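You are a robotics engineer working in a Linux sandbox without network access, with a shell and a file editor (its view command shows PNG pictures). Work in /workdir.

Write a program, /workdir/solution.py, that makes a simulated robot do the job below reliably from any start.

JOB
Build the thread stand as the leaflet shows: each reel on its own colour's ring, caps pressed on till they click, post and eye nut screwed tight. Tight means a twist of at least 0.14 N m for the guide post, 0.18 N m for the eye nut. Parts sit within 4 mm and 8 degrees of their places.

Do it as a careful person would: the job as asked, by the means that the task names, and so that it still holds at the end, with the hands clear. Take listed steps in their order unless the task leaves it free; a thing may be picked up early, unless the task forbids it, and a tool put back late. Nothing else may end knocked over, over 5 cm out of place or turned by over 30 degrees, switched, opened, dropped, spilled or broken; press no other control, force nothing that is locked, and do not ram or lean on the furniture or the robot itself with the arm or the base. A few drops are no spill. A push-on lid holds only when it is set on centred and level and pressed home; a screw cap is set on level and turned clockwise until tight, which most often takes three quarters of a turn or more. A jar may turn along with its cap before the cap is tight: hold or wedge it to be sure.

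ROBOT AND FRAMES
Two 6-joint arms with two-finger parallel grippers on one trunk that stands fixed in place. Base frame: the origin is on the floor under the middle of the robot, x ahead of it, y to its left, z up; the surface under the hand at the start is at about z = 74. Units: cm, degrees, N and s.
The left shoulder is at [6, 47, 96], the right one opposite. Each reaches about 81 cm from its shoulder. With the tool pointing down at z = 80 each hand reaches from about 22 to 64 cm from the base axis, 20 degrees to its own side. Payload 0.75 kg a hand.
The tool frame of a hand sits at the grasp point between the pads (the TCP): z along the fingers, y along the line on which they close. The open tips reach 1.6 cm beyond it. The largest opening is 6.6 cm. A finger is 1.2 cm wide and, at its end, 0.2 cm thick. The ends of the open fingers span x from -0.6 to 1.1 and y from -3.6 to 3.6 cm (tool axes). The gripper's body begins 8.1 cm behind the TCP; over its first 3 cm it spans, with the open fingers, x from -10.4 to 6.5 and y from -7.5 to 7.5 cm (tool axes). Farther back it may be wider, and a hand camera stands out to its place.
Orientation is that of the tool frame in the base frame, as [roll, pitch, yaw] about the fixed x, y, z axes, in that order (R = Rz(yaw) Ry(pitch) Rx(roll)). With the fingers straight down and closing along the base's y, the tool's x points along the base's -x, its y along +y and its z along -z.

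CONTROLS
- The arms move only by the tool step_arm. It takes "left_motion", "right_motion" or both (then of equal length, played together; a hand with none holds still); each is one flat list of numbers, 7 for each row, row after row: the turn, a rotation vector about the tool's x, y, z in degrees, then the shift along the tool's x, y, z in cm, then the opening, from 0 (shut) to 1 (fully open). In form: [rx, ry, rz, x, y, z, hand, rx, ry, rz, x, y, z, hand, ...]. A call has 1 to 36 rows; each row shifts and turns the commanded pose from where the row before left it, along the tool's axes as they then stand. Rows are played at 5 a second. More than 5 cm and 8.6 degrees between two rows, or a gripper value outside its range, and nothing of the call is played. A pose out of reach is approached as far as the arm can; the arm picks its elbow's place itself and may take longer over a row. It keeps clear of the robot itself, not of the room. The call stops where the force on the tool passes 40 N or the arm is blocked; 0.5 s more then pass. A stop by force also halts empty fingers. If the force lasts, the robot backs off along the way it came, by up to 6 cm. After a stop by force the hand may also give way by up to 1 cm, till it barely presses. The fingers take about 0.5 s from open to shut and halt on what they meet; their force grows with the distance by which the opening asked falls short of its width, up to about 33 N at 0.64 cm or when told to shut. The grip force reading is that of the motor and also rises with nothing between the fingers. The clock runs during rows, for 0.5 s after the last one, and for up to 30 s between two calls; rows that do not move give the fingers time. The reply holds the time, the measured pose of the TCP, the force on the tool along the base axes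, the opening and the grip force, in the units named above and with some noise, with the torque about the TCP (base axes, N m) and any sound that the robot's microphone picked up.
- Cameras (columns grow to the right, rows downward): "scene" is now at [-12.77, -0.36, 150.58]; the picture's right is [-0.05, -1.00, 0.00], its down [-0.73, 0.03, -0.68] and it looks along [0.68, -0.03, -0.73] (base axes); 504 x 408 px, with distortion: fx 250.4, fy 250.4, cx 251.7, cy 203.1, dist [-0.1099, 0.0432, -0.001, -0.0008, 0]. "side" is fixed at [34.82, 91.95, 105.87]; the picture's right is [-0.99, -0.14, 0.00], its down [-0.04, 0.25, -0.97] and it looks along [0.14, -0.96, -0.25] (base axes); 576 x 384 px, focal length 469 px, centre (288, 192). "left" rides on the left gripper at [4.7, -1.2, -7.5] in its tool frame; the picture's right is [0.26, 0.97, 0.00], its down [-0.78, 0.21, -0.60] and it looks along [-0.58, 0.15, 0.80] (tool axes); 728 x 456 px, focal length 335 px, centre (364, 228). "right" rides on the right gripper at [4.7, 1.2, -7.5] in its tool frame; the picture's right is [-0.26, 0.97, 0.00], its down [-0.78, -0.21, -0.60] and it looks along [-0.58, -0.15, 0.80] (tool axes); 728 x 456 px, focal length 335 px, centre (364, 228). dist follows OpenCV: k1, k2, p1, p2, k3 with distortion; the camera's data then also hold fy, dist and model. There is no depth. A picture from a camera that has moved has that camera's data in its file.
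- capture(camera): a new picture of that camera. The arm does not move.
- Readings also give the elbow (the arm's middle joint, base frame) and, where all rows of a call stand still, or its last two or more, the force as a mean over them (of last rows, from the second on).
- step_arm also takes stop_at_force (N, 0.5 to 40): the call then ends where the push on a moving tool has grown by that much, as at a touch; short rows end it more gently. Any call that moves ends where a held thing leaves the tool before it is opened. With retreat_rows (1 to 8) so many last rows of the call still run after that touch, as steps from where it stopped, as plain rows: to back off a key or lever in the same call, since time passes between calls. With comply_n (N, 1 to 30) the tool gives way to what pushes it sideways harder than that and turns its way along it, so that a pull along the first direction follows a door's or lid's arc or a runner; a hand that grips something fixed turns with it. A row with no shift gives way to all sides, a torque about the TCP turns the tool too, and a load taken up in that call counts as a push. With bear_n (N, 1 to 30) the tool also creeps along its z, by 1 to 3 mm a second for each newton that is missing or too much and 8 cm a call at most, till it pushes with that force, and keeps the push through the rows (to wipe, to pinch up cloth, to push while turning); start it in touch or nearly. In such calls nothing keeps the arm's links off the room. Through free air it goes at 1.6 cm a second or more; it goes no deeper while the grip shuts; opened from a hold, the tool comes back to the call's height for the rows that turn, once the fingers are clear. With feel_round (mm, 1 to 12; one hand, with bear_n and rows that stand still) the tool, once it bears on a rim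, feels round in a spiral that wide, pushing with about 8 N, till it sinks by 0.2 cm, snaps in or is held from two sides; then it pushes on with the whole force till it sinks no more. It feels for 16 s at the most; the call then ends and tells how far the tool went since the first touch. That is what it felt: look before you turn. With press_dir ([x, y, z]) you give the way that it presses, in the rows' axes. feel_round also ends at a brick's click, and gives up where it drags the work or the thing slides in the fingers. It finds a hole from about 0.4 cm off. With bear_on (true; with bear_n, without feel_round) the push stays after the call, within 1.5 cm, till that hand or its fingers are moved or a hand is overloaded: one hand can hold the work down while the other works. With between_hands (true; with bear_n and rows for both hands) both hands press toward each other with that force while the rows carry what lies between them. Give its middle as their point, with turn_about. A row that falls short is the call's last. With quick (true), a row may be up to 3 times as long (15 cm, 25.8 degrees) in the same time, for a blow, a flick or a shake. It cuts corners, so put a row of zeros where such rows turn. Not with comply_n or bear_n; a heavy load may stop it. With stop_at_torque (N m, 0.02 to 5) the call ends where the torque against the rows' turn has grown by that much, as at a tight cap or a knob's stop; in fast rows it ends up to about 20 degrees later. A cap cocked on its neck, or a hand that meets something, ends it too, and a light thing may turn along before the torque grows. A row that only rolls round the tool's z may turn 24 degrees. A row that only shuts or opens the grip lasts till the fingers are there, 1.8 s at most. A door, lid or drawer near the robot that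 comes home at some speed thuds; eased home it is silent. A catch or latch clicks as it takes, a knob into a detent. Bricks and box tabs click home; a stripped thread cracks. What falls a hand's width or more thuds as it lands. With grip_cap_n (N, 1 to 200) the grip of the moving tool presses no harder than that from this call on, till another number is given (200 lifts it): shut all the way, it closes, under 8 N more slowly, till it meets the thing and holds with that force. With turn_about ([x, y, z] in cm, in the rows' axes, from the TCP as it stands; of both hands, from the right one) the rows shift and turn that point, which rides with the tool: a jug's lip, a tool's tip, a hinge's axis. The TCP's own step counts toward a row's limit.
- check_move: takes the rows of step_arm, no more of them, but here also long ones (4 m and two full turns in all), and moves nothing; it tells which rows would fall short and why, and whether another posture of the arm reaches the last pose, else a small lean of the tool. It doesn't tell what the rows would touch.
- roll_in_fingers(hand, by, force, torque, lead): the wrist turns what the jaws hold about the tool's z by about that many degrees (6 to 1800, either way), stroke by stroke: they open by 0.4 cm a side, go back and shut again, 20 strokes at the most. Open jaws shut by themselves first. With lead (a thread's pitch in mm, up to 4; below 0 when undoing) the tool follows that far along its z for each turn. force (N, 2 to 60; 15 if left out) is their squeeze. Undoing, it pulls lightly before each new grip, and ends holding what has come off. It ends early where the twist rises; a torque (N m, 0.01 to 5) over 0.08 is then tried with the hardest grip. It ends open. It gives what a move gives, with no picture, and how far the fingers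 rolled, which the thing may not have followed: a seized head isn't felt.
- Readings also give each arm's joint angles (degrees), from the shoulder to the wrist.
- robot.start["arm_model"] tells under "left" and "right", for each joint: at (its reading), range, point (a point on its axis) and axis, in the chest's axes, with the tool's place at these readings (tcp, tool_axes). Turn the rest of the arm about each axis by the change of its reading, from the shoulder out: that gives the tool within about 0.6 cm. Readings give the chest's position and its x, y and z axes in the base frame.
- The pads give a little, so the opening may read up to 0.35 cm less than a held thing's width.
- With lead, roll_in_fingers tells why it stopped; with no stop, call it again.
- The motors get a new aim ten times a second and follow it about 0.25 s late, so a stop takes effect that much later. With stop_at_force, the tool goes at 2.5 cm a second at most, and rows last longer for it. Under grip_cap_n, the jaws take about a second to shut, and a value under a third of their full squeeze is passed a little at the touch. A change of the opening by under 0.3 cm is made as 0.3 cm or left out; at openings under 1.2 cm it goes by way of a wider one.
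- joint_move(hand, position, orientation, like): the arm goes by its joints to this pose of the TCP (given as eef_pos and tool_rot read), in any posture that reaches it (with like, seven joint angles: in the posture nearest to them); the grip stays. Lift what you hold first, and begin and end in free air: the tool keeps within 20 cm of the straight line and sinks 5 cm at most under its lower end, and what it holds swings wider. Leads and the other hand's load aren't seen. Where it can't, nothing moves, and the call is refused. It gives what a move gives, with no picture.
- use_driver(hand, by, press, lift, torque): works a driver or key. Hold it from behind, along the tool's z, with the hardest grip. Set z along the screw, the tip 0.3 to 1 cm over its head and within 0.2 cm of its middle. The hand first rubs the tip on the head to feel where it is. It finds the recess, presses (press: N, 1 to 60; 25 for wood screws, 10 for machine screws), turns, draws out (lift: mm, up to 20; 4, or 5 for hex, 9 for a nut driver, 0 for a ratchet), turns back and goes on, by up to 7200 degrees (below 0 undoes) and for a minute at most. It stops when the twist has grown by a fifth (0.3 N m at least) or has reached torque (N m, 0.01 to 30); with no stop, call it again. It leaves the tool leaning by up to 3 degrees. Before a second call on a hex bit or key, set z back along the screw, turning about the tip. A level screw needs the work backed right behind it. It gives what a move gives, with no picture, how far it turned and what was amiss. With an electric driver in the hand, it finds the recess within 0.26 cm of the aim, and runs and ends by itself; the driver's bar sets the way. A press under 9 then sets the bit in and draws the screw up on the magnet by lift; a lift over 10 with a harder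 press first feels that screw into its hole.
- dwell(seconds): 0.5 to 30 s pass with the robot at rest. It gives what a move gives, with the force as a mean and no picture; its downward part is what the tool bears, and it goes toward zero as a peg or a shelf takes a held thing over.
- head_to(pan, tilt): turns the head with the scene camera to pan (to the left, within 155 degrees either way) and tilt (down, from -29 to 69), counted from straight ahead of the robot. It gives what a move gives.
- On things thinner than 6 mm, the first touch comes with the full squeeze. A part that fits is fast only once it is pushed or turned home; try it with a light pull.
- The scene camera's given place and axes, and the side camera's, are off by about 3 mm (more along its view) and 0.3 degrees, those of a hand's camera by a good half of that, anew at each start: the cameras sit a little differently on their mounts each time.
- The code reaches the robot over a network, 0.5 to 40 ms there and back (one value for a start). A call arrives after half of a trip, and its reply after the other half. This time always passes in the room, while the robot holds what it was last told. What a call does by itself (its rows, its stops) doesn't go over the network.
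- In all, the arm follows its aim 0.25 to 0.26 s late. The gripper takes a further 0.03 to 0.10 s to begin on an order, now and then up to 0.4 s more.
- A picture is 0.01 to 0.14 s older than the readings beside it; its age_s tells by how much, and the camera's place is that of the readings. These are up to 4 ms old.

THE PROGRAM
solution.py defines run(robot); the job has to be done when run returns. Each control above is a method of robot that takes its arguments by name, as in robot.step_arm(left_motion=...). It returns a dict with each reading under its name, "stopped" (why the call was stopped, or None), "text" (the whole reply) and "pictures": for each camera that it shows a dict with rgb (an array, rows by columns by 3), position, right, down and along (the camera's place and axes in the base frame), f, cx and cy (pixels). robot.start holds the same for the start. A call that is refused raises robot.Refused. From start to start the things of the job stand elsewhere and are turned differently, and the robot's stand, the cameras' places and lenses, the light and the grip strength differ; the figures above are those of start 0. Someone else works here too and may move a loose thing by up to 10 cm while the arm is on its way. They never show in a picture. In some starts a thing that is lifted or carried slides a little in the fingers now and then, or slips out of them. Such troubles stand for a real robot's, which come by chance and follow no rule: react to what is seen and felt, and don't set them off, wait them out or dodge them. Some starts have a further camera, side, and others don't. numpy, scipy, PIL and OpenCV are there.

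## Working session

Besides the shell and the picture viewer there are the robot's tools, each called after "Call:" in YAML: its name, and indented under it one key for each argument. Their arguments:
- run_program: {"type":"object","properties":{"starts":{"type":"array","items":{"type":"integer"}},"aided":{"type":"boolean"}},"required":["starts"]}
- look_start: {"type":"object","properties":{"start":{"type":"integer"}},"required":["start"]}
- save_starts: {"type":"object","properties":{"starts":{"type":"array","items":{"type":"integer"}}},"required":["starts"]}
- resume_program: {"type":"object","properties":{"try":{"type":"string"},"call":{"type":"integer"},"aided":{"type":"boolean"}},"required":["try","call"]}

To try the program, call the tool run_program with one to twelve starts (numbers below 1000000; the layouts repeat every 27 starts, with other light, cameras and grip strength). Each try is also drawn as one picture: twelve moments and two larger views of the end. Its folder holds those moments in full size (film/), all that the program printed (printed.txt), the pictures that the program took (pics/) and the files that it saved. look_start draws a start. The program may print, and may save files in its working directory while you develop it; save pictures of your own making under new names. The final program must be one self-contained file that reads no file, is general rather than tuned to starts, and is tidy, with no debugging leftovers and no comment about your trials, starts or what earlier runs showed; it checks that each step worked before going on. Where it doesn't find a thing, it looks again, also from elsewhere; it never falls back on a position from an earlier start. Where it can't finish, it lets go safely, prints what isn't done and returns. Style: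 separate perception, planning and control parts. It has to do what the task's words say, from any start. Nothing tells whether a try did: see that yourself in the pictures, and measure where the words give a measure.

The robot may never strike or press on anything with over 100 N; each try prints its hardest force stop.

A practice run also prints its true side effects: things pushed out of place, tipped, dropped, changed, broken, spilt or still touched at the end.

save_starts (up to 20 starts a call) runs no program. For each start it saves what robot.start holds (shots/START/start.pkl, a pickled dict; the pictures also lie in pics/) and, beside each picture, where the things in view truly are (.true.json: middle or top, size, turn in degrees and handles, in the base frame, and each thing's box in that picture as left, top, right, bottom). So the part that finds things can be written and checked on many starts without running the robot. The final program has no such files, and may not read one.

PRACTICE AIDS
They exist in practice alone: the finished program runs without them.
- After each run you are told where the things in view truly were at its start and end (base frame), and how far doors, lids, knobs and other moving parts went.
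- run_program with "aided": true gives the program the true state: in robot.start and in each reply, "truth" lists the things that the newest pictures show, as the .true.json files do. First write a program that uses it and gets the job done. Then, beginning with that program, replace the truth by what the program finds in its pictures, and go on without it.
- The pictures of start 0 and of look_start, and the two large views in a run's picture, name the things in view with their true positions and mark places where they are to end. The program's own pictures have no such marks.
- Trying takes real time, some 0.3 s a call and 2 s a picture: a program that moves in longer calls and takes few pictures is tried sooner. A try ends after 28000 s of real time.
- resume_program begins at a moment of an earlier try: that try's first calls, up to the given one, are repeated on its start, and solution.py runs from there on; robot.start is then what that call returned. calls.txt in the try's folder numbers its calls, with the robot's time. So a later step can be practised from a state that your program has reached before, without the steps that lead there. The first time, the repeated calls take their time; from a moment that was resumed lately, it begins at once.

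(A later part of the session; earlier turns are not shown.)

```bash
cd /workdir && cat src/i_grasp.py
```

```text
# For each shape: the stretch of its length that gives the pads a hold, and where to aim them.
BANDS = {SPINDLE: ((1.6, 6.6), (3.3, 4.3, 5.4)), REEL: ((0.8, 5.0), (1.6, 2.9, 4.2)),
         CAP: ((0.06, 1.05), np.linspace(0.05, 1.05, 7)), DISC: ((0.12, 0.75), (0.45, 0.6, 0.75, 0.9)),
         NUT: ((0.08, 1.18), (0.55, 0.75, 0.95, 1.15)), POST: ((10.7, 13.4), (11.5, 12.3))}
SPINS = rot_z(np.radians(np.arange(0, 360, 10)))
ELBOW_ROOM = 1.5    # how much wider than a part the fingers open round it


def opening_for(shape):
    return 2 * shape.radius + ELBOW_ROOM


class Holds:
    """Ways to hold a shape, each as the part's middle and axes in the tool frame.  The
    part's axis always lies midway between the fingers, at some pitch to them."""

    def __init__(self, parts):
        self.parts = parts
        self.at, self.rot = np.array([p.at for p in parts]), np.array([p.rot for p in parts])
        self.pitch = np.arccos(np.clip(-self.rot[:, 2, 2], -1, 1))
        shape = parts[0].shape
        band, step = np.linspace(*BANDS[shape][0], 40, retstep=True)
        points = self.at[:, None] + (band - shape.length / 2)[:, None] * self.rot[:, None, :, 2]
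        cover = np.clip(Gripper.on_pad(points), 0, 0.45).sum(1) * step
        self.cost = 1.5 * np.square(np.maximum(1 - cover / 0.33, 0))

    @classmethod
    @functools.cache
    def all(cls, shape):
        parts = []
        for pitch, height, deep in zip(*grid(np.radians(np.arange(-180, 180, 6)), BANDS[shape][1], (0.4, 0.75))):
            axis = np.array([-math.sin(pitch), 0, -math.cos(pitch)])
            part = Part(shape, Gripper.PAD - deep * UP - (height - shape.length / 2) * axis, axis)
            if (deep < 0.5 or abs(axis[0]) > 0.5) and min(b.gap(part.dots(1.0)).min() for b in Gripper.BODY) > 1:
                parts.append(part)
        return cls([part for part, cost in zip(parts, cls(parts).cost) if cost < 0.9])


def stances(chain, room, part, holds, rise=4.0, push=0.0, spins=len(SPINS)):
    """For each hold, the cost of the best way to have the hand on the part where it is, to
    push it down and to rise from there, and the joints for it.  Only so many `spins` of the
    hand about the part's axis are checked against the room."""
    R = part.rot @ SPINS @ inverse(holds.rot)[:, None]
    p = part.at - np.einsum("nsij,nj->nsi", R, holds.at)
    cost, q = np.full(R.shape[:2], np.inf), np.zeros((*R.shape[:2], 6))
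    good = (R[..., 2, 2] < -0.5) & (np.abs(R[..., 2, 1]) < 0.58)
    q[good] = chain.solve(p[good], R[good])
    slack = np.minimum(chain.slack(q[good]), chain.slack(chain.solve(p[good] + rise * UP, R[good])))
    askew = (R[good][..., 2] * level(q[good][:, 0] + np.pi / 2)).sum(1)     # a push then twists the soft forearm
    cost[good] = (np.where(slack > 0.04, np.maximum(0.6 - 3 * slack, 0), np.inf) + 3 * R[good][:, 2, 1] ** 2
                  + 0.5 * (1 + R[good][:, 2, 2]) + 0.05 * np.square(q[good][:, [3, 5]]).sum(1)
                  + np.square(np.maximum(chain.stretch(q[good]) - 57, 0) / 3) + np.square(askew * push / 10))
    good = np.isfinite(cost) & (cost <= np.sort(cost, 1)[:, spins - 1:spins])
    cost[~good] = np.inf
    if good.any():
        tight, wide = (room.clearance(chain, q[good], opening_for(part.shape), margin) for margin in (0.2, 0.8))
        cramped = 1.2 * np.square(np.maximum(1 - tight / 0.4, 0)) + 0.6 * (wide < 0) + 4 * (tight < 0.05)
        cost[good] += np.where(tight > -0.3, cramped, np.inf)
    best = cost.argmin(1)
    return cost[np.arange(len(best)), best], q[np.arange(len(best)), best]


def seat_stances(chain, room, seat, holds):
    """As `stances`, for a seat; also gives which way up the part goes, as 1 or -1."""
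    options = []
    for sign in (1, -1)[:1 + (seat.shape is REEL)]:
        part = seat.filled()
        part.rot = frame_about(sign * UP)
        cost, q = stances(chain, room, part, holds, seat.depth + 2.5, seat.push)
        pitch = holds.pitch if sign > 0 else np.pi - holds.pitch
        if seat.shape in (POST, NUT):
            cost = cost + np.where(pitch < 0.06, 0, 0.8) + (6 if seat.shape is POST else 20) * pitch ** 2
        else:
            cost = cost + (0.3 if seat.shape is REEL else 1.5) * pitch ** 2
        if seat.shape is SPINDLE:
            cost = cost + 0.15 * np.linalg.norm(holds.at - SPINDLE.length / 2 * holds.rot[..., 2] - Gripper.PAD, axis=1)
        options.append((cost, q, np.full(len(cost), sign)))
    best = np.argmin([cost for cost, _, _ in options], 0)
    return [np.array(values)[best, np.arange(len(best))] for values in zip(*options)]


def rest_spots(bench, room, chains, avoid=None):
    """Free places on the mat, or else beside it: two that suit each arm and two that both can share."""
    x, y = grid(np.arange(-11.5, 12), np.arange(-46.5, 47))
    spots = bench.mat.at + np.c_[x, y, 0 * x] @ bench.mat.rot.T
    spots[:, 2] = bench.floor(spots)
    spots = spots[(room.above(spots, 4.4) > -0.3) & (np.abs(bench.mat.inside(spots)) > 3.4) & (np.abs(spots[:, 1]) < 48)]
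    if avoid:
        spots = spots[avoid(spots) < -4.4]
    apart = np.array([np.linalg.norm((spots - chain.shoulder)[:, :2], axis=1) for chain in chains])
    awkward = 4.0 * (room.above(spots, 7) < -0.3) + 4.0 * (room.above(spots, 11) < -5) + 9.0 * (bench.mat.inside(spots) < 0)
    chosen = []
    for cost in (apart.max(0), *(np.abs(far - 47) for far in apart)):
        for _ in range(2):
            free = np.all([np.linalg.norm(spots - spot, axis=1) > 6 for spot in chosen] + [np.isfinite(cost)], 0)
            if free.any():
                chosen.append(spots[free][(cost + awkward)[free].argmin()])
    return chosen


class Relay:
    """Plans how a part gets to its goal: at once, or by being set down and taken anew,
    by the same hand or the other.  With no seat, the goal is any free place to rest."""

    def __init__(self, chains, bench, part, seat=None, avoid=None):
        self.chains, self.seat, self.holds = chains, seat, Holds.all(part.shape)
        self.room = Room(bench.solids(part))
        self.spots = rest_spots(bench, self.room, chains, avoid)
        self.rests, self.onward = [], np.zeros(0)
        self.cost = np.tile(self.holds.cost, (len(chains), 1))
        for arm, axis in seat.holds if seat else ():
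            self.cost[arm] += 0.5 * (self.holds.rot[..., 2] @ axis > 0.998)
        self.ahead = np.array([seat_stances(chain, self.room, seat, self.holds)[0] if seat
                               else np.full(len(self.holds.cost), np.inf) for chain in chains])

    def add_rests(self):
        """Work out, for each way to set the part down, what it costs from there on."""
        shape = self.holds.parts[0].shape
        standing = {REEL: [UP, -UP], CAP: [UP, -UP], NUT: [UP], DISC: [UP]}.get(shape, [])
        lying = [] if shape is DISC else list(level(np.radians(np.arange(0, 360, 30))))
        for spot, axis in itertools.product(self.spots, standing + lying):
            self.rests.append(Part(shape, spot, axis))
            self.rests[-1].at[2] = self.rests[-1].resting(spot[2])
        costs = np.array([[stances(chain, self.room, rest, self.holds, spins=2)[0] for chain in self.chains]
                          for rest in self.rests])
        rolling = np.array([0.6 * (abs(rest.axis[2]) < 0.5) for rest in self.rests])
        direct = self.ahead
        for _ in range(3):
            taking = (costs + self.cost + self.ahead).min((1, 2)) + 1 if self.seat else 0
            self.onward = rolling + taking
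            self.ahead = np.minimum(direct, (costs + self.onward[:, None, None]).min(0))

    def first(self, part, direct=False):
        """How to take the part: the cost of all that follows, which arm, the hold and the joints."""
        cost, q = map(np.array, zip(*[stances(chain, self.room, part, self.holds) for chain in self.chains]))
        if (cost + self.cost + self.ahead).min() > 2.5 and self.spots and not self.rests and not direct:
            self.add_rests()
        total = cost + self.cost + self.ahead
        arm, hold = np.unravel_index(total.argmin(), total.shape)
        return total[arm, hold], arm, self.holds.parts[hold], q[arm, hold]

    def then(self, chain, held):
        """Where the held part goes next: the joints, and the rest or, for the seat, None."""
        holds = Holds([held])
        options = [(np.inf, None, None)]
        if self.seat:
            cost, q, _ = seat_stances(chain, self.room, self.seat, holds)
            options.append((cost[0], q[0], None))
        if min(option[0] for option in options) > 3 and self.spots and not self.rests:
            self.add_rests()
        for rest, onward in zip(self.rests, self.onward):
            if np.isfinite(onward):
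                cost, q = stances(chain, self.room, rest, holds)
                options.append((cost[0] + onward, q[0], rest))
        cost, q, rest = min(options, key=lambda option: option[0])
        return (q, rest) if np.isfinite(cost) else self.anyhow(chain, held)

    def anyhow(self, chain, held):
        """The joints and the place for setting the part down as nearly at rest as its hold allows."""
        heading, lean, spot = grid(np.radians(np.arange(0, 360, 30)), np.radians(np.arange(-42, 55, 6)), range(len(self.spots)))
        R = tool_rot(heading, lean)
        lowest = (held.dots(0.6) @ inverse(R))[..., 2].min(1)
        p = np.array(self.spots)[spot] - R @ held.at * [1, 1, 0] - lowest[:, None] * UP
        q = chain.solve(p, R)
        good = np.minimum(chain.slack(q), chain.slack(chain.solve(p + 4 * UP, R))) > 0.04
        good[good] = self.room.clearance(chain, q[good], opening_for(held.shape), 0.8) > 0
        if not good.any():
            raise Trouble(f"the {held.shape.name} can't be set down as it is held")
        askew = np.abs(np.arccos((R @ held.axis)[:, 2:]) - np.radians(STEADY[held.shape])).min(1)
        best = np.where(good, askew + 0.03 * np.abs(q[:, 3]), np.inf).argmin()
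        return q[best], held.placed(p[best], R[best])


def sweep_of(base, stops):
    """A function that tells how far inside the base's track through these stops points lie."""
    legs = [np.linspace(a, b, 12) for a, b in zip([base.at, *stops], stops)]
    bases = [Base(at, base.rot) for at in np.vstack(legs)]
    return lambda points: np.max([b.inside(points) for b in bases], 0)


def is_handy(at, chains, slack=0.0):
    """With the base there, can the right hand stand upright over it and the left one reach its holes?"""
    left, right = (np.linalg.norm((at - chain.shoulder)[:2]) for chain in chains)
    return right < 54.6 + slack and left < 66 + slack


def haul_plan(bench, chains):
    """Stops that take the base to a handy place, with few loose parts in the way."""
    base, best = bench.base, (np.inf, None)
    left, right = (chain.shoulder for chain in chains)
    fixed = np.vstack([s.dots(1.0) for s in bench.mat.solids()[1:] + [p for p in bench.loose if p.shape is POST]])
    others = [part.dots(1.0) for part in bench.loose if part.shape not in (POST, SPINDLE)]
    for x, y in zip(*grid(np.arange(33.0, 47), np.arange(-14.0, 3))):
        end = np.array([x, y, base.at[2]])
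        reach = np.linalg.norm((end - right)[:2])
        if not is_handy(end, chains) or bench.mat.inside(end) < 6.3:
            continue
        for stops in ([end], [np.r_[x, base.at[1:]], end], [np.r_[base.at[0], end[1:]], end]):
            sweep = sweep_of(base, stops)
            cost = (0.25 * np.linalg.norm((end - left)[:2]) + 0.3 * max(0, reach - 53) + 0.2 * len(stops)
                    + 0.2 * max(0, 8 - bench.mat.inside(end))
                    + 3 * max(0, sweep(fixed).max() - min(-2.5, base.inside(fixed).max() - 0.01))
                    + sum(sweep(dots).max() > -1.5 for dots in others))
            best = min(best, (cost, stops), key=lambda entry: entry[0])
    if best[1] is None:
        raise Trouble("the mat has no place for the base within the hands' reach")
    return best[1]


def in_the_way(bench, chains, stops):
    """The loose parts that the base would push on its way through these stops, or hem in
    at the last one once its reels are on; and a function that tells where they may not go."""
    sweep, end = sweep_of(bench.base, stops), Base(stops[-1], bench.base.rot)
    stand = end.solids() + [Part(REEL, end.hole(colour) + 4.3 * UP) for colour in Base.COLOURS]

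    def is_hemmed_in(part):
        room, holds = Room(bench.solids(part, bench.base, *bench.mounted()) + stand), Holds.all(part.shape)
        return min((stances(chain, room, part, holds)[0] + holds.cost).min() for chain in chains) > 1.6

    parts = [part for part in bench.loose if part.shape not in (POST, SPINDLE)
             and (sweep(part.dots(1.0)).max() > -1.5 or end.inside(part.at) > -6 and is_hemmed_in(part))]
    return parts, lambda points: np.maximum(sweep(points), end.inside(points) + 2.5)


def tool_for(held, part, R):
    """The tool pose, turned as little as can be from R, that has the held part where `part` is."""
    R = turn_onto(R @ held.axis, part.axis) @ R
    return part.at - R @ held.at, R


def standoff(chain, room, whole_room, q, opening, least, held=None):
    """The shift back from q to where the hand has its goal in view and a free straight way
    to it, or as nearly so as can be had."""
    p, R = chain.pose(q)
    up = unit(UP - R[2, 1] * R[:, 1])

    def fault(back):
        path = chain.solve(p + np.linspace(0.1, 1, 7)[:, None] * back, R)
        return (10 * max(0, 0.01 - chain.slack(path).min()) + max(0, -room.clearance(chain, path, opening, 0.2).min())
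                + 0.3 * max(0, 0.5 - whole_room.clearance(chain, path[-1:], opening, 0.8, held)[0]))

    shares, distances = grid((0.75, 0.4, 0, 1), least + np.arange(0, 5, 1.5))
    return min(distances[:, None] * unit(up - shares[:, None] * (up + R[:, 2])), key=fault)
```

```bash
cd /workdir && cat src/c_shapes.py
```

```text
# =============================================================================
# Shapes
# =============================================================================

class Block:
    """A convex solid given by its corners."""

    def __init__(self, corners, planes=None):
        self.corners = np.asarray(corners, float)
        if planes is None:
            planes = np.unique(ConvexHull(self.corners).equations.round(5), axis=0)
        self.planes = planes

    @classmethod
    def box(cls, x, y, z):
        return cls(list(itertools.product(x, y, z)))

    def placed(self, at, rot):
        normals = self.planes[:, :3] @ rot.T
        return Block(at + self.corners @ rot.T, np.c_[normals, self.planes[:, 3] - normals @ at])

    @functools.lru_cache(64)
    def dots(self, spacing):
        """Its corners, and points about that far apart between them."""
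        between = np.vstack([np.linspace(a, b, int(np.linalg.norm(b - a) / spacing) + 2)
                             for a, b in itertools.combinations(self.corners, 2)])
        between = between[self.gap(between) > -0.01]
        first = np.unique(np.floor(between / spacing), axis=0, return_index=True)[1]
        return np.vstack([self.corners, between[first]])

    def gap(self, points):
        return (points @ self.planes[:, :3].T + self.planes[:, 3]).max(-1)

    def hides(self, points, eye):
        """Does it stand between each point and the eye?"""
        near = points @ self.planes[:, :3].T + self.planes[:, 3] - 0.05
        far = self.planes[:, :3] @ eye + self.planes[:, 3] - 0.05
        cross = near / np.where(np.abs(near - far) < 1e-9, 1e-9, near - far)
        enter = np.where((near > 0) & (far <= 0), cross, 0).max(1)
        leave = np.where((near <= 0) & (far > 0), cross, 1).min(1)
        return (enter < leave) & ~((near > 0) & (far > 0)).any(1)


class Shape:
    """A turned solid.  Its outline (radius, height) runs from the underside round
    the outside to the top; `creases` names the corners that show as lines.  `ring` gives
    the middle's height, the radius and the wire's radius of a ring that stands on its top."""

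    CELL = 0.02

    def __init__(self, name, outline, creases, ring=None):
        self.name = name
        outline = np.array(outline, float)
        self.length = sum(ring) if ring else outline[:, 1].max()
        self.ring = ring and (ring[0] - self.length / 2, *ring[1:])
        self.radius = outline[:, 0].max()
        self.outline = outline - [0, self.length / 2]
        self.creases = creases
        step = np.roll(outline, -1, 0) - outline
        self.normals = unit(np.c_[step[:, 1], -step[:, 0]])
        size = np.ceil(np.array([self.radius + 0.5, self.length + 1]) / self.CELL).astype(int)
        solid = np.zeros(size[::-1], np.uint8)
        cv2.fillPoly(solid, [np.round((outline + [0, 0.5]) / self.CELL).astype(np.int32)], 1)
        self.field = self.CELL * (cv2.distanceTransform(1 - solid, cv2.DIST_L2, 5)
                                  - cv2.distanceTransform(solid, cv2.DIST_L2, 5))

    @functools.cache
    def dots(self, spacing):
        hull = self.outline
        if self.ring:
            arc = np.linspace(0.5, np.pi, 6)
            hull = np.vstack([hull[:-1], [0, self.ring[0]] + sum(self.ring[1:]) * np.c_[np.sin(arc), -np.cos(arc)]])
        rims = np.vstack([np.linspace(a, b, int(np.linalg.norm(b - a) / spacing) + 2)[1:]
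                          for a, b in zip(hull, hull[1:])])
        return np.vstack([circle(r, z, int(2 * np.pi * r / spacing) + 1)[0] for r, z in rims])

    def gap(self, r, z):
        z = z + self.length / 2 + 0.5
        rows, columns = self.field.shape
        i = np.clip(z / self.CELL + 0.5, 0, rows - 1).astype(int)
        j = np.minimum(r / self.CELL + 0.5, columns - 1).astype(int)
        return self.field[i, j] + np.hypot(z - i * self.CELL, r - j * self.CELL)


SPINDLE = Shape("spindle", [(0, 0), (0.4, 0), (0.49, 0.12), (0.49, 1.45), (0.71, 1.45), (0.71, 6.66), (0.43, 7.45),
                            (0.285, 7.45), (0.285, 8.14), (0.16, 8.3), (0, 8.3)], (4, 6, 7))
REEL = Shape("reel", [(0.845, 0), (0.99, 0), (0.99, 0.43), (1.12, 0.43), (1.37, 0.66), (1.37, 5.14), (1.12, 5.37),
                      (0.99, 5.37), (0.99, 5.8), (0.845, 5.8)], (0, 1, 2, 7, 8, 9))
CAP = Shape("cap", [(0, 0), (1.2, 0), (1.245, 0.06), (1.245, 1.0), (1.215, 1.1), (0, 1.1)], (1, 4))
DISC = Shape("disc", [(0.34, 0), (1.7, 0), (1.82, 0.14), (1.82, 0.66), (1.63, 0.89), (0.48, 0.9), (0.34, 0.73)],
             (1, 3, 4, 5, 6))
NUT = Shape("nut", [(0, 0), (1.17, 0), (1.24, 0.11), (1.24, 1.13), (1.16, 1.25), (1.0, 1.25), (0.52, 1.5), (0, 1.56)],
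            (1, 3, 4, 5), ring=(2.27, 0.69, 0.14))
POST = Shape("post", [(0, 0), (0.895, 0), (0.895, 1.4), (0.49, 1.85), (0.49, 10.7), (1.26, 10.7), (1.26, 13.42),
                      (1.1, 13.53), (0.275, 13.53), (0.275, 15.1), (0.19, 15.2), (0, 15.2)], (1, 2, 5, 6, 8))
STUD = Shape("stud", [(0, 0), (0.39, 0), (0.39, 0.9), (0.28, 1.1), (0, 1.1)], (1, 3))


def circle(radius, height, count):
    """Points of a circle round the z axis and its tangents there."""
    a = (np.arange(count) + 0.5) * 2 * np.pi / count
    c, s = np.cos(a), np.sin(a)
    return np.c_[radius * c, radius * s, np.full(count, height)], np.c_[-s, c, 0 * a]


def border(corners):
    """Points of the sides of a polygon, and the sides' directions there."""
    sides = np.roll(corners, -1, 0) - corners
    points = corners[:, None] + np.linspace(0.03, 0.97, 50)[:, None] * sides[:, None]
    return points.reshape(-1, 3), np.repeat(unit(sides), 50, 0)


class Part:
    """A shape at a place; `at` is its middle and the z of `rot` its axis."""

    def __init__(self, shape, at, axis=UP, kind=None):
        self.shape, self.kind = shape, kind
        self.at = np.array(at, float)
        self.rot = frame_about(unit(np.array(axis, float)))

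    @property
    def axis(self):
        return self.rot[:, 2]

    def along(self, height):
        """The point of its axis that far from its lower end."""
        return self.at + (height - self.shape.length / 2) * self.axis

    def resting(self, floor):
        """The height of its middle when it rests on a floor."""
        return floor + (self.shape.outline @ [math.hypot(*self.axis[:2]), -self.axis[2]]).max()

    def placed(self, at, rot):
        return Part(self.shape, at + rot @ self.at, rot @ self.axis, self.kind)

    def overlaps(self, other):
        core = min(self.shape.radius, self.shape.length / 2, other.shape.radius)
        return np.linalg.norm(self.at - other.at) < 1.5 * core or other.gap(self.dots(1.0)).min() < -0.4

    def dots(self, spacing):
        """Points about that far apart all over it."""
        return self.at + self.shape.dots(spacing) @ self.rot.T

    def gap(self, points, ring=True):
        x, y, z = ((points - self.at) @ self.rot).T
        gap = self.shape.gap(np.hypot(x, y), z)
        if ring and self.shape.ring:
            height, radius, wire = self.shape.ring
            gap = np.minimum(gap, np.hypot(np.hypot(x, z - height) - radius, y) - wire)
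        return gap

    def hides(self, points, eye, ring=True):
        rays = unit(eye - points)
        reach = math.hypot(self.shape.radius, self.shape.length / 2)
        nearest = np.einsum("ij,ij->i", self.at - points, rays)
        hidden = np.zeros(len(points), bool)
        close = np.square(self.at - points).sum(1) - np.maximum(nearest, 0) ** 2 < reach ** 2
        if close.any():
            points, rays, travel = points[close], rays[close], np.maximum(nearest[close] - reach, 0.1)
            for least in 0.1 * (reach / 0.4) ** (np.arange(16) / 15):
                gap = self.gap(points + travel[:, None] * rays, ring)
                hidden[close] |= gap < -0.015
                travel += np.maximum(gap, least)
        return hidden

    def ring_lines(self, eye, spacing, spin=np.eye(3)):
        """Points of the outlines of its ring, with the part spun about its axis, and their directions."""
        height, radius, wire = self.shape.ring
        p, t = (v[:, [0, 2, 1]] @ (self.rot @ spin).T for v in circle(radius, 0, int(np.clip(2 * np.pi * radius / spacing, 8, 24))))
        p += self.at + height * self.axis
        aside = wire * unit(np.cross(t, eye - p))
        return np.vstack([p + aside, p - aside]), np.vstack([t, t])

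    def lines(self, eye, spacing):
        """Points of the lines that it shows to an eye, and the lines' directions."""
        shape = self.shape
        e = self.rot.T @ (eye - self.at)
        off, toward = max(math.hypot(e[0], e[1]), 1e-6), math.atan2(e[1], e[0])
        points, tangents = [], []
        for i, (r, z) in enumerate(shape.outline):
            if r == 0:
                continue
            p, t = circle(r, z, int(np.clip(2 * np.pi * r / spacing, 10, 56)))
            outward = p[:, :2] @ e[:2] / r - r
            (ar, az), (br, bz) = shape.normals[i - 1], shape.normals[i]
            before, after = ar * outward + az * (e[2] - z) > 0, br * outward + bz * (e[2] - z) > 0
            shown = (before & after) if i in shape.creases else np.zeros(len(p), bool)
            if ar * bz - az * br > 0:
                shown |= before != after
            points.append(p[shown])
            tangents.append(t[shown])
            r2, z2 = shape.outline[(i + 1) % len(shape.outline)]
            cosine = (r - bz * (e[2] - z) / br) / off if br > 0.3 else 2
            count = int(math.hypot(r2 - r, z2 - z) / spacing + 0.5)
            if abs(cosine) < 1 and count:
                share = (np.arange(count)[:, None] + 0.5) / count
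                for a in (toward - math.acos(cosine), toward + math.acos(cosine)):
                    c, s = math.cos(a), math.sin(a)
                    step = np.array([(r2 - r) * c, (r2 - r) * s, z2 - z])
                    points.append([r * c, r * s, z] + share * step)
                    tangents.append(np.tile(unit(step), (count, 1)))
        points, tangents = self.at + np.vstack(points) @ self.rot.T, np.vstack(tangents) @ self.rot.T
        if shape.ring:
            points, tangents = map(np.vstack, zip((points, tangents), self.ring_lines(eye, spacing)))
        shown = ~self.hides(points, eye)
        return points[shown], tangents[shown]


class Base:
    """The stand's base; `at` is the middle of its top."""

    COLOURS = ("green", "blue", "silver", "teal")
    HOLES = 4.21 * np.array([[1, 1, 0], [1, -1, 0], [-1, -1, 0], [-1, 1, 0]])
    RING = (1.565, 2.32)
    HEIGHT = 3.2
    BODY = Block.box((-7.5, 7.5), (-7.5, 7.5), (-HEIGHT, 0))

    def __init__(self, at, rot):
        self.at, self.rot = np.array(at, float), rot

    @property
    def yaw(self):
        return math.atan2(self.rot[1, 0], self.rot[0, 0])

    def hole(self, colour):
        return self.at + self.rot @ self.HOLES[self.COLOURS.index(colour)]

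    def inside(self, points):
        """How far inside its border the points lie, seen from above."""
        return (7.5 - np.abs((points - self.at) @ self.rot)[..., :2]).min(-1)

    def solids(self):
        return [self.BODY.placed(self.at, self.rot), Part(STUD, self.at + STUD.length / 2 * UP)]

    def lines(self, eye, spacing):
        rings = [circle(r, 0, 36) for r in self.RING]
        points = np.vstack([hole + p for hole in self.HOLES for p, _ in rings])
        tangents = np.vstack([t for _ in self.HOLES for _, t in rings])
        return self.at + points @ self.rot.T, tangents @ self.rot.T


class Mat:
    """The felted board that the kit comes on, with the spindles' rack and the post's
    peg; `at` is the middle of its top."""

    HALF = np.array([15.0, 35.0])
    THICK = 1.1
    BODY = Block.box((-HALF[0], HALF[0]), (-HALF[1], HALF[1]), (-THICK, 0))
    RACK = Block.box((5.5, 8.5), (11.5, 31.5), (0, 1.55))
    SPINDLES = np.array([[7, y, 0.1] for y in (14, 19, 24, 29)])
    PEG = np.array([7, -14, 0])

    def __init__(self, at, rot):
        self.at, self.rot = np.array(at, float), rot

    def solids(self):
        peg = Part(STUD, self.at + self.rot @ self.PEG + STUD.length / 2 * UP)
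        return [self.BODY.placed(self.at, self.rot), self.RACK.placed(self.at, self.rot), peg]

    def inside(self, points):
        """How far inside its border the points lie, seen from above."""
        return (self.HALF - np.abs((points - self.at) @ self.rot)[..., :2]).min(-1)

    def lines(self, eye, spacing):
        points, tangents = border(np.array([[1, 1, 0], [1, -1, 0], [-1, -1, 0], [-1, 1, 0]]) * np.r_[self.HALF - 0.25, 0])
        return self.at + points @ self.rot.T, tangents @ self.rot.T


class Leaflet:
    """The sheet that leans back on its easel; `at` is the middle of its lower edge."""

    SHEET = np.array([[0, 21.1, 0], [0, -21.1, 0], [15, -21.1, 26], [15, 21.1, 26]])
    BODY = Block([(x, y, z) for x, z in ((-0.6, 0), (14, 27), (22, 27), (22, 0)) for y in (-21.6, 21.6)])

    def __init__(self, at, rot):
        self.at, self.rot = np.array(at, float), rot

    def solids(self):
        return [self.BODY.placed(self.at, self.rot)]

    def lines(self, eye, spacing):
        points, tangents = border(self.SHEET)
        return self.at + points @ self.rot.T, tangents @ self.rot.T


class Gripper:
    """The hand's solids in its tool frame."""

    WIDEST = 6.6
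    PAD = np.array([0.35, 0.0, 1.5])       # where parts are taken, midway between the fingers' end edges
    BLADE = Block([(x, y, 1.5) for x in (-0.03, 0.97) for y in (0, 0.25)]
                  + [(x, y, -4.3) for x in (-1.0, 2.35) for y in (0.45, 2.5)])
    ROOT = Block([(x, y, -4.3) for x in (-1.0, 2.35) for y in (0.45, 2.5)] + [(3.25, y, -5.5) for y in (0.7, 3.5)]
                 + [(x, y, -8.1) for x in (-1.7, 3.25) for y in (0.7, 4.2)])
    BODY = [Block.box((-3, 2.5), (-7.5, 7.5), (-12, -8.1)), Block.box((-10.4, -2), (-4, 4), (-14, -8.1)),
            Block.box((2.5, 6.5), (-3, 3), (-11, -7.2)), Block.box((-3.5, 3.5), (-3.5, 3.5), (-24, -11))]

    @staticmethod
    def on_pad(points):
        """How far inside the pads' outline the points lie."""
        x, back = points[..., 0], 1.5 - points[..., 2]
        return np.min([back, x + 0.15 + 0.17 * back, 0.97 + 0.24 * back - x, 2 - back], 0)

    @classmethod
    def fingers(cls, opening, blocks=(BLADE, ROOT)):
        return [block.placed(np.array([0, sign * opening / 2, 0]), np.diag([1.0, sign, 1]))
                for block in blocks for sign in (1, -1)]

    @classmethod
    @functools.cache
    def dots(cls, opening):
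        """Points that stand for the blades, and sparser ones for the rest."""
        return (np.vstack([b.dots(0.7) for b in cls.fingers(opening, [cls.BLADE])]),
                np.vstack([b.dots(2.0) for b in cls.fingers(opening, [cls.ROOT]) + cls.BODY]))


def link(a, b, half):
    """A square bar from a to b."""
    return Block.box((-half, half), (-half, half), (-half, np.linalg.norm(b - a) + half)).placed(a, frame_about(unit(b - a)))


class Seat:
    """Where a part belongs: on the base, or on top of the part in the seat `host`."""

    DEPTH = {SPINDLE: 1.45, REEL: 6.85, CAP: 0.8, POST: 1.1, DISC: 1.67, NUT: 0.77}     # how far each goes in or on
    PUSH = {SPINDLE: 14, REEL: 6, CAP: 28, POST: 4, DISC: 4, NUT: 4}                    # and under how many newtons

    def __init__(self, bench, kind, shape, colour=None, host=None):
        self.bench, self.kind, self.shape, self.colour, self.host = bench, kind, shape, colour, host
        self.depth, self.push = self.DEPTH[shape], self.PUSH[shape]
        self.part = None        # the part, once it is in or on
        self.done = False       # whether that is home and fast
        self.unsure = False     # whether a part has been at it since it was last inspected
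        self.pressed = False    # whether that part was felt or heard to go in
        self.twists = []        # the highest twist of each go at tightening it
        self.holds = []         # the arms and the axes in their fingers that have been tried for it

    def __str__(self):
        return {SPINDLE: f"spindle in the {self.colour} ring", REEL: f"{self.colour} reel",
                CAP: f"cap on the {self.colour} reel", POST: "guide post", DISC: "tension disc", NUT: "eye nut"}[self.shape]

    def mouth(self):
        """Where the part's lower end first meets what takes it."""
        if self.host:
            return self.host.part.along(self.host.shape.length)
        return self.bench.base.hole(self.colour) if self.colour else self.bench.base.at + STUD.length * UP

    def filled(self, lift=0.0):
        return Part(self.shape, self.mouth() + (self.shape.length / 2 - self.depth + lift) * UP, UP, self.kind)


class Bench:
    """What is known of the table top."""

    TABLE = 74.0
    FELT = TABLE + Mat.THICK
    BASE_TOP = FELT + Base.HEIGHT
    TRUNK = Block.box((-30, 18.5), (-80, 80), (60, 83.5))
    CLUTTER = Block.box((20, 75), (-60, 60), (TABLE, FELT + 2))

    def __init__(self, mat, base, leaflet):
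        self.mat, self.base, self.leaflet = mat, base, leaflet
        self.loose = []
        self.lost = []          # parts as they last were before they went missing
        far_first = sorted(Base.COLOURS, key=lambda colour: -base.hole(colour)[0])
        spindles = [Seat(self, "spindle", SPINDLE, colour) for colour in far_first]
        post = Seat(self, "post", POST)
        self.steps = [spindles, [Seat(self, s.colour, REEL, s.colour, s) for s in spindles],
                      [Seat(self, "cap", CAP, s.colour, s) for s in spindles],
                      [post], [Seat(self, "disc", DISC, host=post)], [Seat(self, "nut", NUT, host=post)]]
        self.seats = sum(self.steps, [])

    def stocked(self):
        """The spindles in their rack and the post on its peg, as the kit comes."""
        feet = [(SPINDLE, foot) for foot in Mat.SPINDLES] + [(POST, Mat.PEG)]
        return [Part(shape, self.mat.at + self.mat.rot @ foot + shape.length / 2 * UP, UP, shape.name) for shape, foot in feet]

    def missing(self):
        """The kinds of which more are needed than are known to lie about."""
        needed = collections.Counter(seat.kind for seat in self.seats if not seat.part)
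        return list(needed - collections.Counter(part.kind for part in self.loose))

    def move_base(self, base):
        turn = base.rot @ self.base.rot.T
        for seat in self.seats:
            if seat.part:
                seat.part = seat.part.placed(base.at - turn @ self.base.at, turn)
        self.base = base

    def mounted(self):
        return [seat.part for seat in self.seats if seat.part]

    def parts(self):
        return self.loose + self.mounted()

    def add(self, part):
        """Note a loose part that has been found."""
        self.loose.append(part)
        self.settle()

    def settle(self):
        """Forget the losses that have been made good."""
        self.lost = [part for part in self.lost if part.kind in self.missing()]

    def solids(self, *without):
        fixed = [self.TRUNK, *self.leaflet, *self.mat.solids(), *([] if self.base in without else self.base.solids())]
        return fixed + [part for part in self.parts() if part not in without]

    def doubtful(self):
        """Solids that fill the space where parts may lie or stand unnoticed."""
        ghosts = [Block.box(*(part.at[:2, None] + [-11, 11]), (self.TABLE, self.FELT + part.shape.length)) for part in self.lost]
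        return [self.CLUTTER, *ghosts]

    def screens(self, *without):
        """What may hide a part.  The mat is left out, as parts may seem to lie a little in it."""
        return [s for s in self.solids(*without) if isinstance(s, Part) or s.corners[:, 2].max() > self.FELT + 1]

    def floor(self, points):
        return np.select([self.base.inside(points) > 0, self.mat.inside(points) > 0], [self.BASE_TOP, self.FELT], self.TABLE)
```

```bash
cd /workdir && cat src/e_view.py src/f_find.py
```

```text
# =============================================================================
# Perception
# =============================================================================

class View:
    """A picture without distortion, the place of its camera, and the robot's own
    solids that stand in it."""

    sharpness = 1.0

    def __init__(self, picture, at, rot, own=()):
        self.rgb, self.at, self.rot, self.own = picture["rgb"], at, rot, list(own)
        self.focal = picture["f"]
        self.centre = np.array([picture["cx"], picture["cy"]]) - 0.5
        if np.any(picture.get("dist", 0)):
            lens = np.array([[self.focal, 0, self.centre[0]], [0, picture["fy"], self.centre[1]], [0, 0, 1]])
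            self.focal, self.centre = 2 * self.focal, 2 * self.centre
            ideal = np.array([[self.focal, 0, self.centre[0]], [0, self.focal, self.centre[1]], [0, 0, 1]])
            size = (2 * self.rgb.shape[1], 2 * self.rgb.shape[0])
            maps = cv2.initUndistortRectifyMap(lens, np.array(picture["dist"], float), None, ideal, size, cv2.CV_32FC1)
            self.rgb = cv2.remap(self.rgb, *maps, cv2.INTER_CUBIC)

    def project(self, points):
        c = (points - self.at) @ self.rot
        return self.centre + self.focal * c[..., :2] / np.maximum(c[..., 2:], 0.1)

    def ray(self, pixel):
        d = (np.asarray(pixel, float) - self.centre) / self.focal
        return unit(np.concatenate([d, np.ones_like(d[..., :1])], -1)) @ self.rot.T

    def on_level(self, pixel, z):
        ray = self.ray(pixel)
        return self.at + ray * (z - self.at[2]) / ray[..., 2:]

    def sample(self, pixels):
        flat = pixels.reshape(len(pixels), -1, 2).astype(np.float32)
        colours = cv2.remap(self.rgb, flat, None, cv2.INTER_LINEAR, borderMode=cv2.BORDER_REPLICATE)
        return colours.reshape(*pixels.shape[:-1], 3).astype(np.float32)

    def shows(self, points, solids=(), border=3):
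        """Which points lie in the picture with nothing in front of them."""
        pixels = self.project(points)
        shown = np.all((pixels > border) & (pixels < np.array(self.rgb.shape[1::-1]) - 1 - border), 1)
        for solid in [*self.own, *solids]:
            if shown.any():
                shown[shown] = ~solid.hides(points[shown], self.at)
        return shown

    def across(self, points, tangents, reach):
        """Look across lines for edges, `reach` pixels to either side of each point.  Gives
        the edges' offsets and strengths, and the directions in which they are counted."""
        steps = np.arange(-reach - 1.5, reach + 1.6, 0.5)
        if not len(points):
            return np.zeros((0, len(steps) - 6)), np.zeros((0, len(steps) - 6)), np.zeros((0, 2))
        pixels = self.project(points)
        along = unit(self.project(points + 0.01 * tangents) - pixels + 1e-9)
        normal = along[:, ::-1] * [1, -1]
        profile = self.sample(pixels[:, None, None] + steps[:, None, None] * normal[:, None, None]
                              + np.arange(-1.5, 1.6)[:, None] * along[:, None, None]).mean(2)
        change = (profile[:, 4:] + profile[:, 3:-1] - profile[:, 1:-3] - profile[:, :-4]) / 3
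        slope = np.linalg.norm(change, axis=2) / (4 + 0.045 * profile[:, 2:-2].mean(2)) / self.sharpness
        left, middle, right = slope[:, :-2], slope[:, 1:-1], slope[:, 2:]
        peak = (middle > left) & (middle >= right)
        offsets = steps[3:-3] + 0.25 * peak * (left - right) / np.minimum(left - 2 * middle + right, -1e-6)
        return offsets, peak * middle ** 3 / (middle ** 3 + 1), normal

    def edges(self, thing, solids, reach):
        """How each point of a thing's lines moves with it, and the offsets and strengths of the edges near it."""
        points, tangents = thing.lines(self.at, 4 * np.linalg.norm(thing.at - self.at) / self.focal)
        shown = self.shows(points, solids)
        points = points[shown]
        offsets, strengths, normal = self.across(points, tangents[shown], reach)
        c = (points - self.at) @ self.rot
        push = np.c_[normal, -np.einsum("ij,ij->i", normal, c[:, :2]) / c[:, 2]] * self.focal / c[:, 2:] @ self.rot.T
        return np.c_[push, np.cross(points - thing.at, push)], offsets, strengths


class HandView(View):
    """A hand camera's picture, with the joint readings that it was taken at."""

    def __init__(self, picture, chain, q, width):
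        super().__init__(picture, *chain.eye(q))
        self.chain, self.q, self.width = chain, q, width
        grey = self.rgb.mean(2, np.float32)
        fine, coarse = (np.hypot(*np.gradient(image)) for image in (grey, cv2.GaussianBlur(grey, (0, 0), 2)))
        bold = coarse >= np.percentile(coarse, 98)
        self.sharpness = np.clip(np.percentile(fine[bold], 80) / (2.8 * np.percentile(coarse[bold], 80) + 0.01), 0.6, 1.1)
        self.update()

    def update(self):
        """Place the camera by what is now known of the arm."""
        self.at, self.rot = self.chain.eye(self.q)
        self.own = [finger.placed(*self.chain.pose(self.q)) for finger in Gripper.fingers(self.width)]
        return self


class Fit:
    """Moves a thing till its lines lie on the pictures' edges.  `spread` says how far
    it may shift and turn from where it was, along the axes `frame`."""

    NOISE = 1.0     # pixels; neighbouring points of a line err together

    def __init__(self, thing, views, solids, spread, reaches=(6, 3, 2), frame=np.eye(3)):
        axes = np.kron(np.eye(2), frame)
        prior = axes @ np.diag(1 / np.square(spread)) @ axes.T
        at, rot = thing.at.copy(), thing.rot.copy()
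        for reach in reaches:
            if isinstance(thing, Part) and thing.shape.ring:
                spin = self.best_spin(thing, views, solids, reach)
                thing.rot, rot = thing.rot @ spin, rot @ spin
            moves, offsets, strengths = map(np.vstack, zip(*[v.edges(thing, solids, reach) for v in views]))
            gone = np.r_[thing.at - at, log_rot(thing.rot @ rot.T)]
            step = np.zeros(6)
            for width in np.geomspace(reach / 2, max(0.6, reach / 5), 6):
                weights = strengths * np.exp(-0.5 * np.square((offsets - (moves @ step)[:, None]) / width))
                total = weights.sum(1) + 1e-9
                trust = total / (total + 0.25) / max(self.NOISE, width) ** 2
                self.information = moves.T @ (moves * trust[:, None])
                pull = moves.T @ (trust * (weights * offsets).sum(1) / total)
                step = np.linalg.solve(self.information + prior, pull - prior @ gone)
            thing.at, thing.rot = thing.at + step[:3], exp_rot(step[3:]) @ thing.rot
        near = strengths * np.exp(-0.5 * np.square((offsets - (moves @ step)[:, None]) / 0.8))
        self.thing, self.count = thing, len(moves)
        self.support = near.max(1).sum() / (self.count + 5)
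        self.clear = self.support > 0.42 and self.count > 25     # whether the pictures show it there

    @staticmethod
    def best_spin(part, views, solids, reach):
        """The turn about its axis that lays a part's ring best on the edges."""
        spins = rot_z(np.radians(np.arange(-90, 90, 15) if reach > 3 else [-6, 0, 6]))
        total, count = np.zeros(len(spins)), 5
        for view in views:
            rings = [part.ring_lines(view.at, 4 * np.linalg.norm(part.at - view.at) / view.focal, spin) for spin in spins]
            points, tangents = map(np.vstack, zip(*rings))
            shown = view.shows(points, solids) & ~part.hides(points, view.at, ring=False)
            offsets, strengths, _ = view.across(points, tangents, reach)
            near = (strengths * np.exp(-0.5 * np.square(offsets / (0.5 + reach / 4)))).max(1)
            total += (near * shown).reshape(len(spins), -1).sum(1)
            count += shown.reshape(len(spins), -1).sum(1)
        return spins[(total / count).argmax()]


class Plan:
    """A picture laid out flat on a level, as seen from above; rows run along x."""

    def __init__(self, view, centre, half, z, cell):
        self.view, self.cell = view, cell
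        x, y = (c + np.arange(-int(h / cell), int(h / cell) + 1) * cell for c, h in zip(centre, half))
        self.points = np.stack(np.broadcast_arrays(x[:, None], y, z), -1)
        self.tone = np.log(view.sample(view.project(self.points)) + 8)

    def kernel(self, half):
        """Offsets (x, y) of the cells of a filter that reaches that far."""
        steps = np.arange(-int(half / self.cell), int(half / self.cell) + 1) * self.cell
        return np.stack(np.meshgrid(steps, steps, indexing="ij"), -1)

    @staticmethod
    def contrast(image, inner, outer):
        kernel = (inner / inner.sum() - outer / outer.sum()).astype(np.float32)
        return cv2.filter2D(image, -1, kernel, borderType=cv2.BORDER_REPLICATE)

    def shifted(self, image, offset):
        move = np.array([[1, 0, -offset[1] / self.cell], [0, 1, -offset[0] / self.cell]])
        return cv2.warpAffine(image, move, image.shape[1::-1])

    def cells(self, points):
        """Row and column, not rounded, in which the picture shows each point."""
        eye, corner = self.view.at, self.points[0, 0]
        return (eye + (points - eye) * (eye[2] - corner[2]) / (eye[2] - points[:, 2:]) - corner)[:, :2] / self.cell

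    def cover(self, dots):
        """The cells that a solid with these points covers."""
        dots = dots[dots[:, 2] < self.view.at[2] - 0.5]
        mask = np.zeros(self.points.shape[:2], np.uint8)
        if len(dots):
            cv2.fillConvexPoly(mask, cv2.convexHull(np.round(4 * self.cells(dots)[:, ::-1]).astype(np.int32)), 1, shift=2)
        return mask > 0

    def peak(self, image):
        cell = np.unravel_index(image.argmax(), image.shape)
        return image[cell], self.points[cell]


WORK_MIDDLE, WORK_HALF = (53, 0), (33, 62)
RING_TONES = np.array([[-0.22, 0.72, 0.03], [-0.45, 0.11, 1.15], [0.46, 0.75, 1.01], [-0.3, 0.6, 0.85]])


def find_base(view, centre, half, rises=(0,), yaws=np.radians(np.arange(0, 360, 4)), bench=None):
    """The base by its four rings, whose colours stand out from the wood round them.  What the
    bench has mounted on it is taken to hide as much of them as at its known place."""
    best = (0, None)
    for rise in rises:
        plan = Plan(view, centre, half, Bench.BASE_TOP + rise, 0.3)
        offsets = plan.kernel(3)
        r = np.linalg.norm(offsets, axis=-1)
        rings = []
        for colour, tone in zip(Base.COLOURS, RING_TONES):
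            shown = np.ones(r.shape)
            for part in bench.mounted() if bench else ():
                points = bench.base.hole(colour) + np.c_[offsets.reshape(-1, 2), np.zeros(r.size)]
                shown[part.hides(points, view.at).reshape(r.shape)] = 0.01
            step = plan.contrast(plan.tone, shown * (r > 1.65) * (r < 2.25), shown * (r > 2.5) * (r < 3))
            share = step @ tone / (tone @ tone)
            stray = np.linalg.norm(step - share[..., None] * tone, axis=-1) / np.linalg.norm(tone)
            rings.append(np.clip(share - stray, 0, 1).astype(np.float32))
        for yaw in yaws:
            found = [plan.shifted(ring, rot_z(yaw) @ hole) for ring, hole in zip(rings, Base.HOLES)]
            score, at = plan.peak(sum(np.sqrt(f) for f in found))
            if score > best[0]:
                best = (score, Base(at, rot_z(yaw)))
    return best[1] if best[0] > 1.7 else None


def find_mat(view):
    """The mat by its border, where grey felt meets the table's wood."""
    plan = Plan(view, WORK_MIDDLE, WORK_HALF, Bench.FELT, 0.5)
    grey = plan.tone[..., 2] - plan.tone[..., 0]
    grey = np.clip((grey - np.percentile(grey, 25)) / 0.3, 0, 1)
    offsets = plan.kernel(42)
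    best = (0, None)
    for yaw in np.radians(np.arange(-30, 31, 1.5)):
        inside = (Mat.HALF - np.abs(offsets @ rot_z(yaw)[:2, :2])).min(-1)
        score, at = plan.peak(plan.contrast(grey, (inside > 0) & (inside < 2), (inside < 0) & (inside > -2)))
        if score > best[0]:
            best = (score, Mat(at, rot_z(yaw)))
    return best[1] if best[0] > 0.25 else None


def find_leaflet(view, mat):
    """The leaflet's solids, by the big white patch that begins at its lower edge."""
    plan = Plan(view, WORK_MIDDLE, WORK_HALF, Bench.TABLE, 0.5)
    felt = np.median(plan.tone[mat.inside(plan.points) > 2], 0)
    tone = plan.tone - felt
    white = (tone[..., 0] - tone[..., 2] < 0.2) & (tone[..., 2] > 0.1) & (mat.inside(plan.points) < -1.5)
    white = cv2.morphologyEx((white & (plan.points[..., 0] > mat.at[0])).astype(np.uint8), cv2.MORPH_CLOSE, np.ones((3, 3)))
    white = cv2.morphologyEx(white, cv2.MORPH_OPEN, np.ones((3, 3)))
    _, labels, stats, _ = cv2.connectedComponentsWithStats(white)
    sheet = (white > 0) & (stats[labels, cv2.CC_STAT_AREA] * plan.cell ** 2 > 40)
    if sheet.sum() * plan.cell ** 2 < 200:
        return []
    columns = np.flatnonzero(sheet.any(0))
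    edge = plan.points[sheet.argmax(0)[columns], columns]
    turns = rot_z(np.radians(np.arange(-40, 41)))
    depths = edge @ turns[..., 0].T
    turn = turns[(np.abs(depths - np.percentile(depths, 30, 0)) < 0.6).sum(0).argmax()]
    edge = edge @ turn
    front = np.percentile(edge[:, 0], 30)
    ends = edge[edge[:, 0] < front + 8, 1]
    leaflet = Leaflet(turn @ [front, (ends.min() + ends.max()) / 2, Bench.TABLE], turn)
    Fit(leaflet, [view], [], [1, 2, 0.01, 0.001, 0.03, 0.04], (14, 9, 5, 3))
    return leaflet.solids()


class Calibration:
    """Learns how both arms differ from their readings, from what their cameras see of
    the base.  The base may have stood in several places."""

    ARM_SPREAD = np.r_[np.radians([2.5] * 6), [0.5] * 3, np.radians([0.25] * 2), [0.12] * 3, np.radians([0.2] * 3)]
    ARM_NOISE = np.diag(np.square([0.035] * 3 + [0.001] * 3))

    def __init__(self, chains):
        self.chains = chains
        self.sightings = {side: [] for side in chains}
        self.guess = np.zeros(34)
        self.spread = np.tile(self.ARM_SPREAD, 2)
        self.values = self.guess.copy()

    def add_place(self, base, spread):
        place = [*base.at[:2], base.yaw]
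        self.guess, self.values = np.r_[self.guess, place], np.r_[self.values, place]
        self.spread = np.r_[self.spread, spread, spread, 0.03 * spread]

    def add(self, side, view, fit):
        axes = np.kron(np.eye(2), view.rot)
        doubt = np.linalg.inv(axes.T @ fit.information @ axes) + self.ARM_NOISE
        self.sightings[side].append((view.q, len(self.values) - 3, (fit.thing.at - view.at) @ view.rot,
                                     view.rot.T @ fit.thing.rot, np.linalg.cholesky(np.linalg.inv(doubt)).T))
        self.values = least_squares(self.misses, self.values, x_scale=self.spread, loss="soft_l1", f_scale=3,
                                    max_nfev=12).x
        for chain, error in zip(self.chains.values(), self.values[:34].reshape(2, 17)):
            chain.error = error

    def misses(self, values):
        misses = [(values - self.guess) / self.spread]
        for (side, chain), error in zip(self.chains.items(), values[:34].reshape(2, 17)):
            if self.sightings[side]:
                q, place, at, rot, weight = map(np.array, zip(*self.sightings[side]))
                eye_at, eye_rot = chain.eye(q, error)
                base_at = np.c_[values[place], values[place + 1], np.full(len(q), Bench.BASE_TOP)]
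                miss = np.c_[np.einsum("ni,nij->nj", base_at - eye_at, eye_rot) - at,
                             log_rot(inverse(eye_rot) @ rot_z(values[place + 2]) @ inverse(rot))]
                misses.append(np.einsum("nij,nj->ni", weight, miss).ravel())
        return np.concatenate(misses)

    @property
    def base(self):
        x, y, yaw = self.values[-3:]
        return Base([x, y, Bench.BASE_TOP], rot_z(yaw))
```

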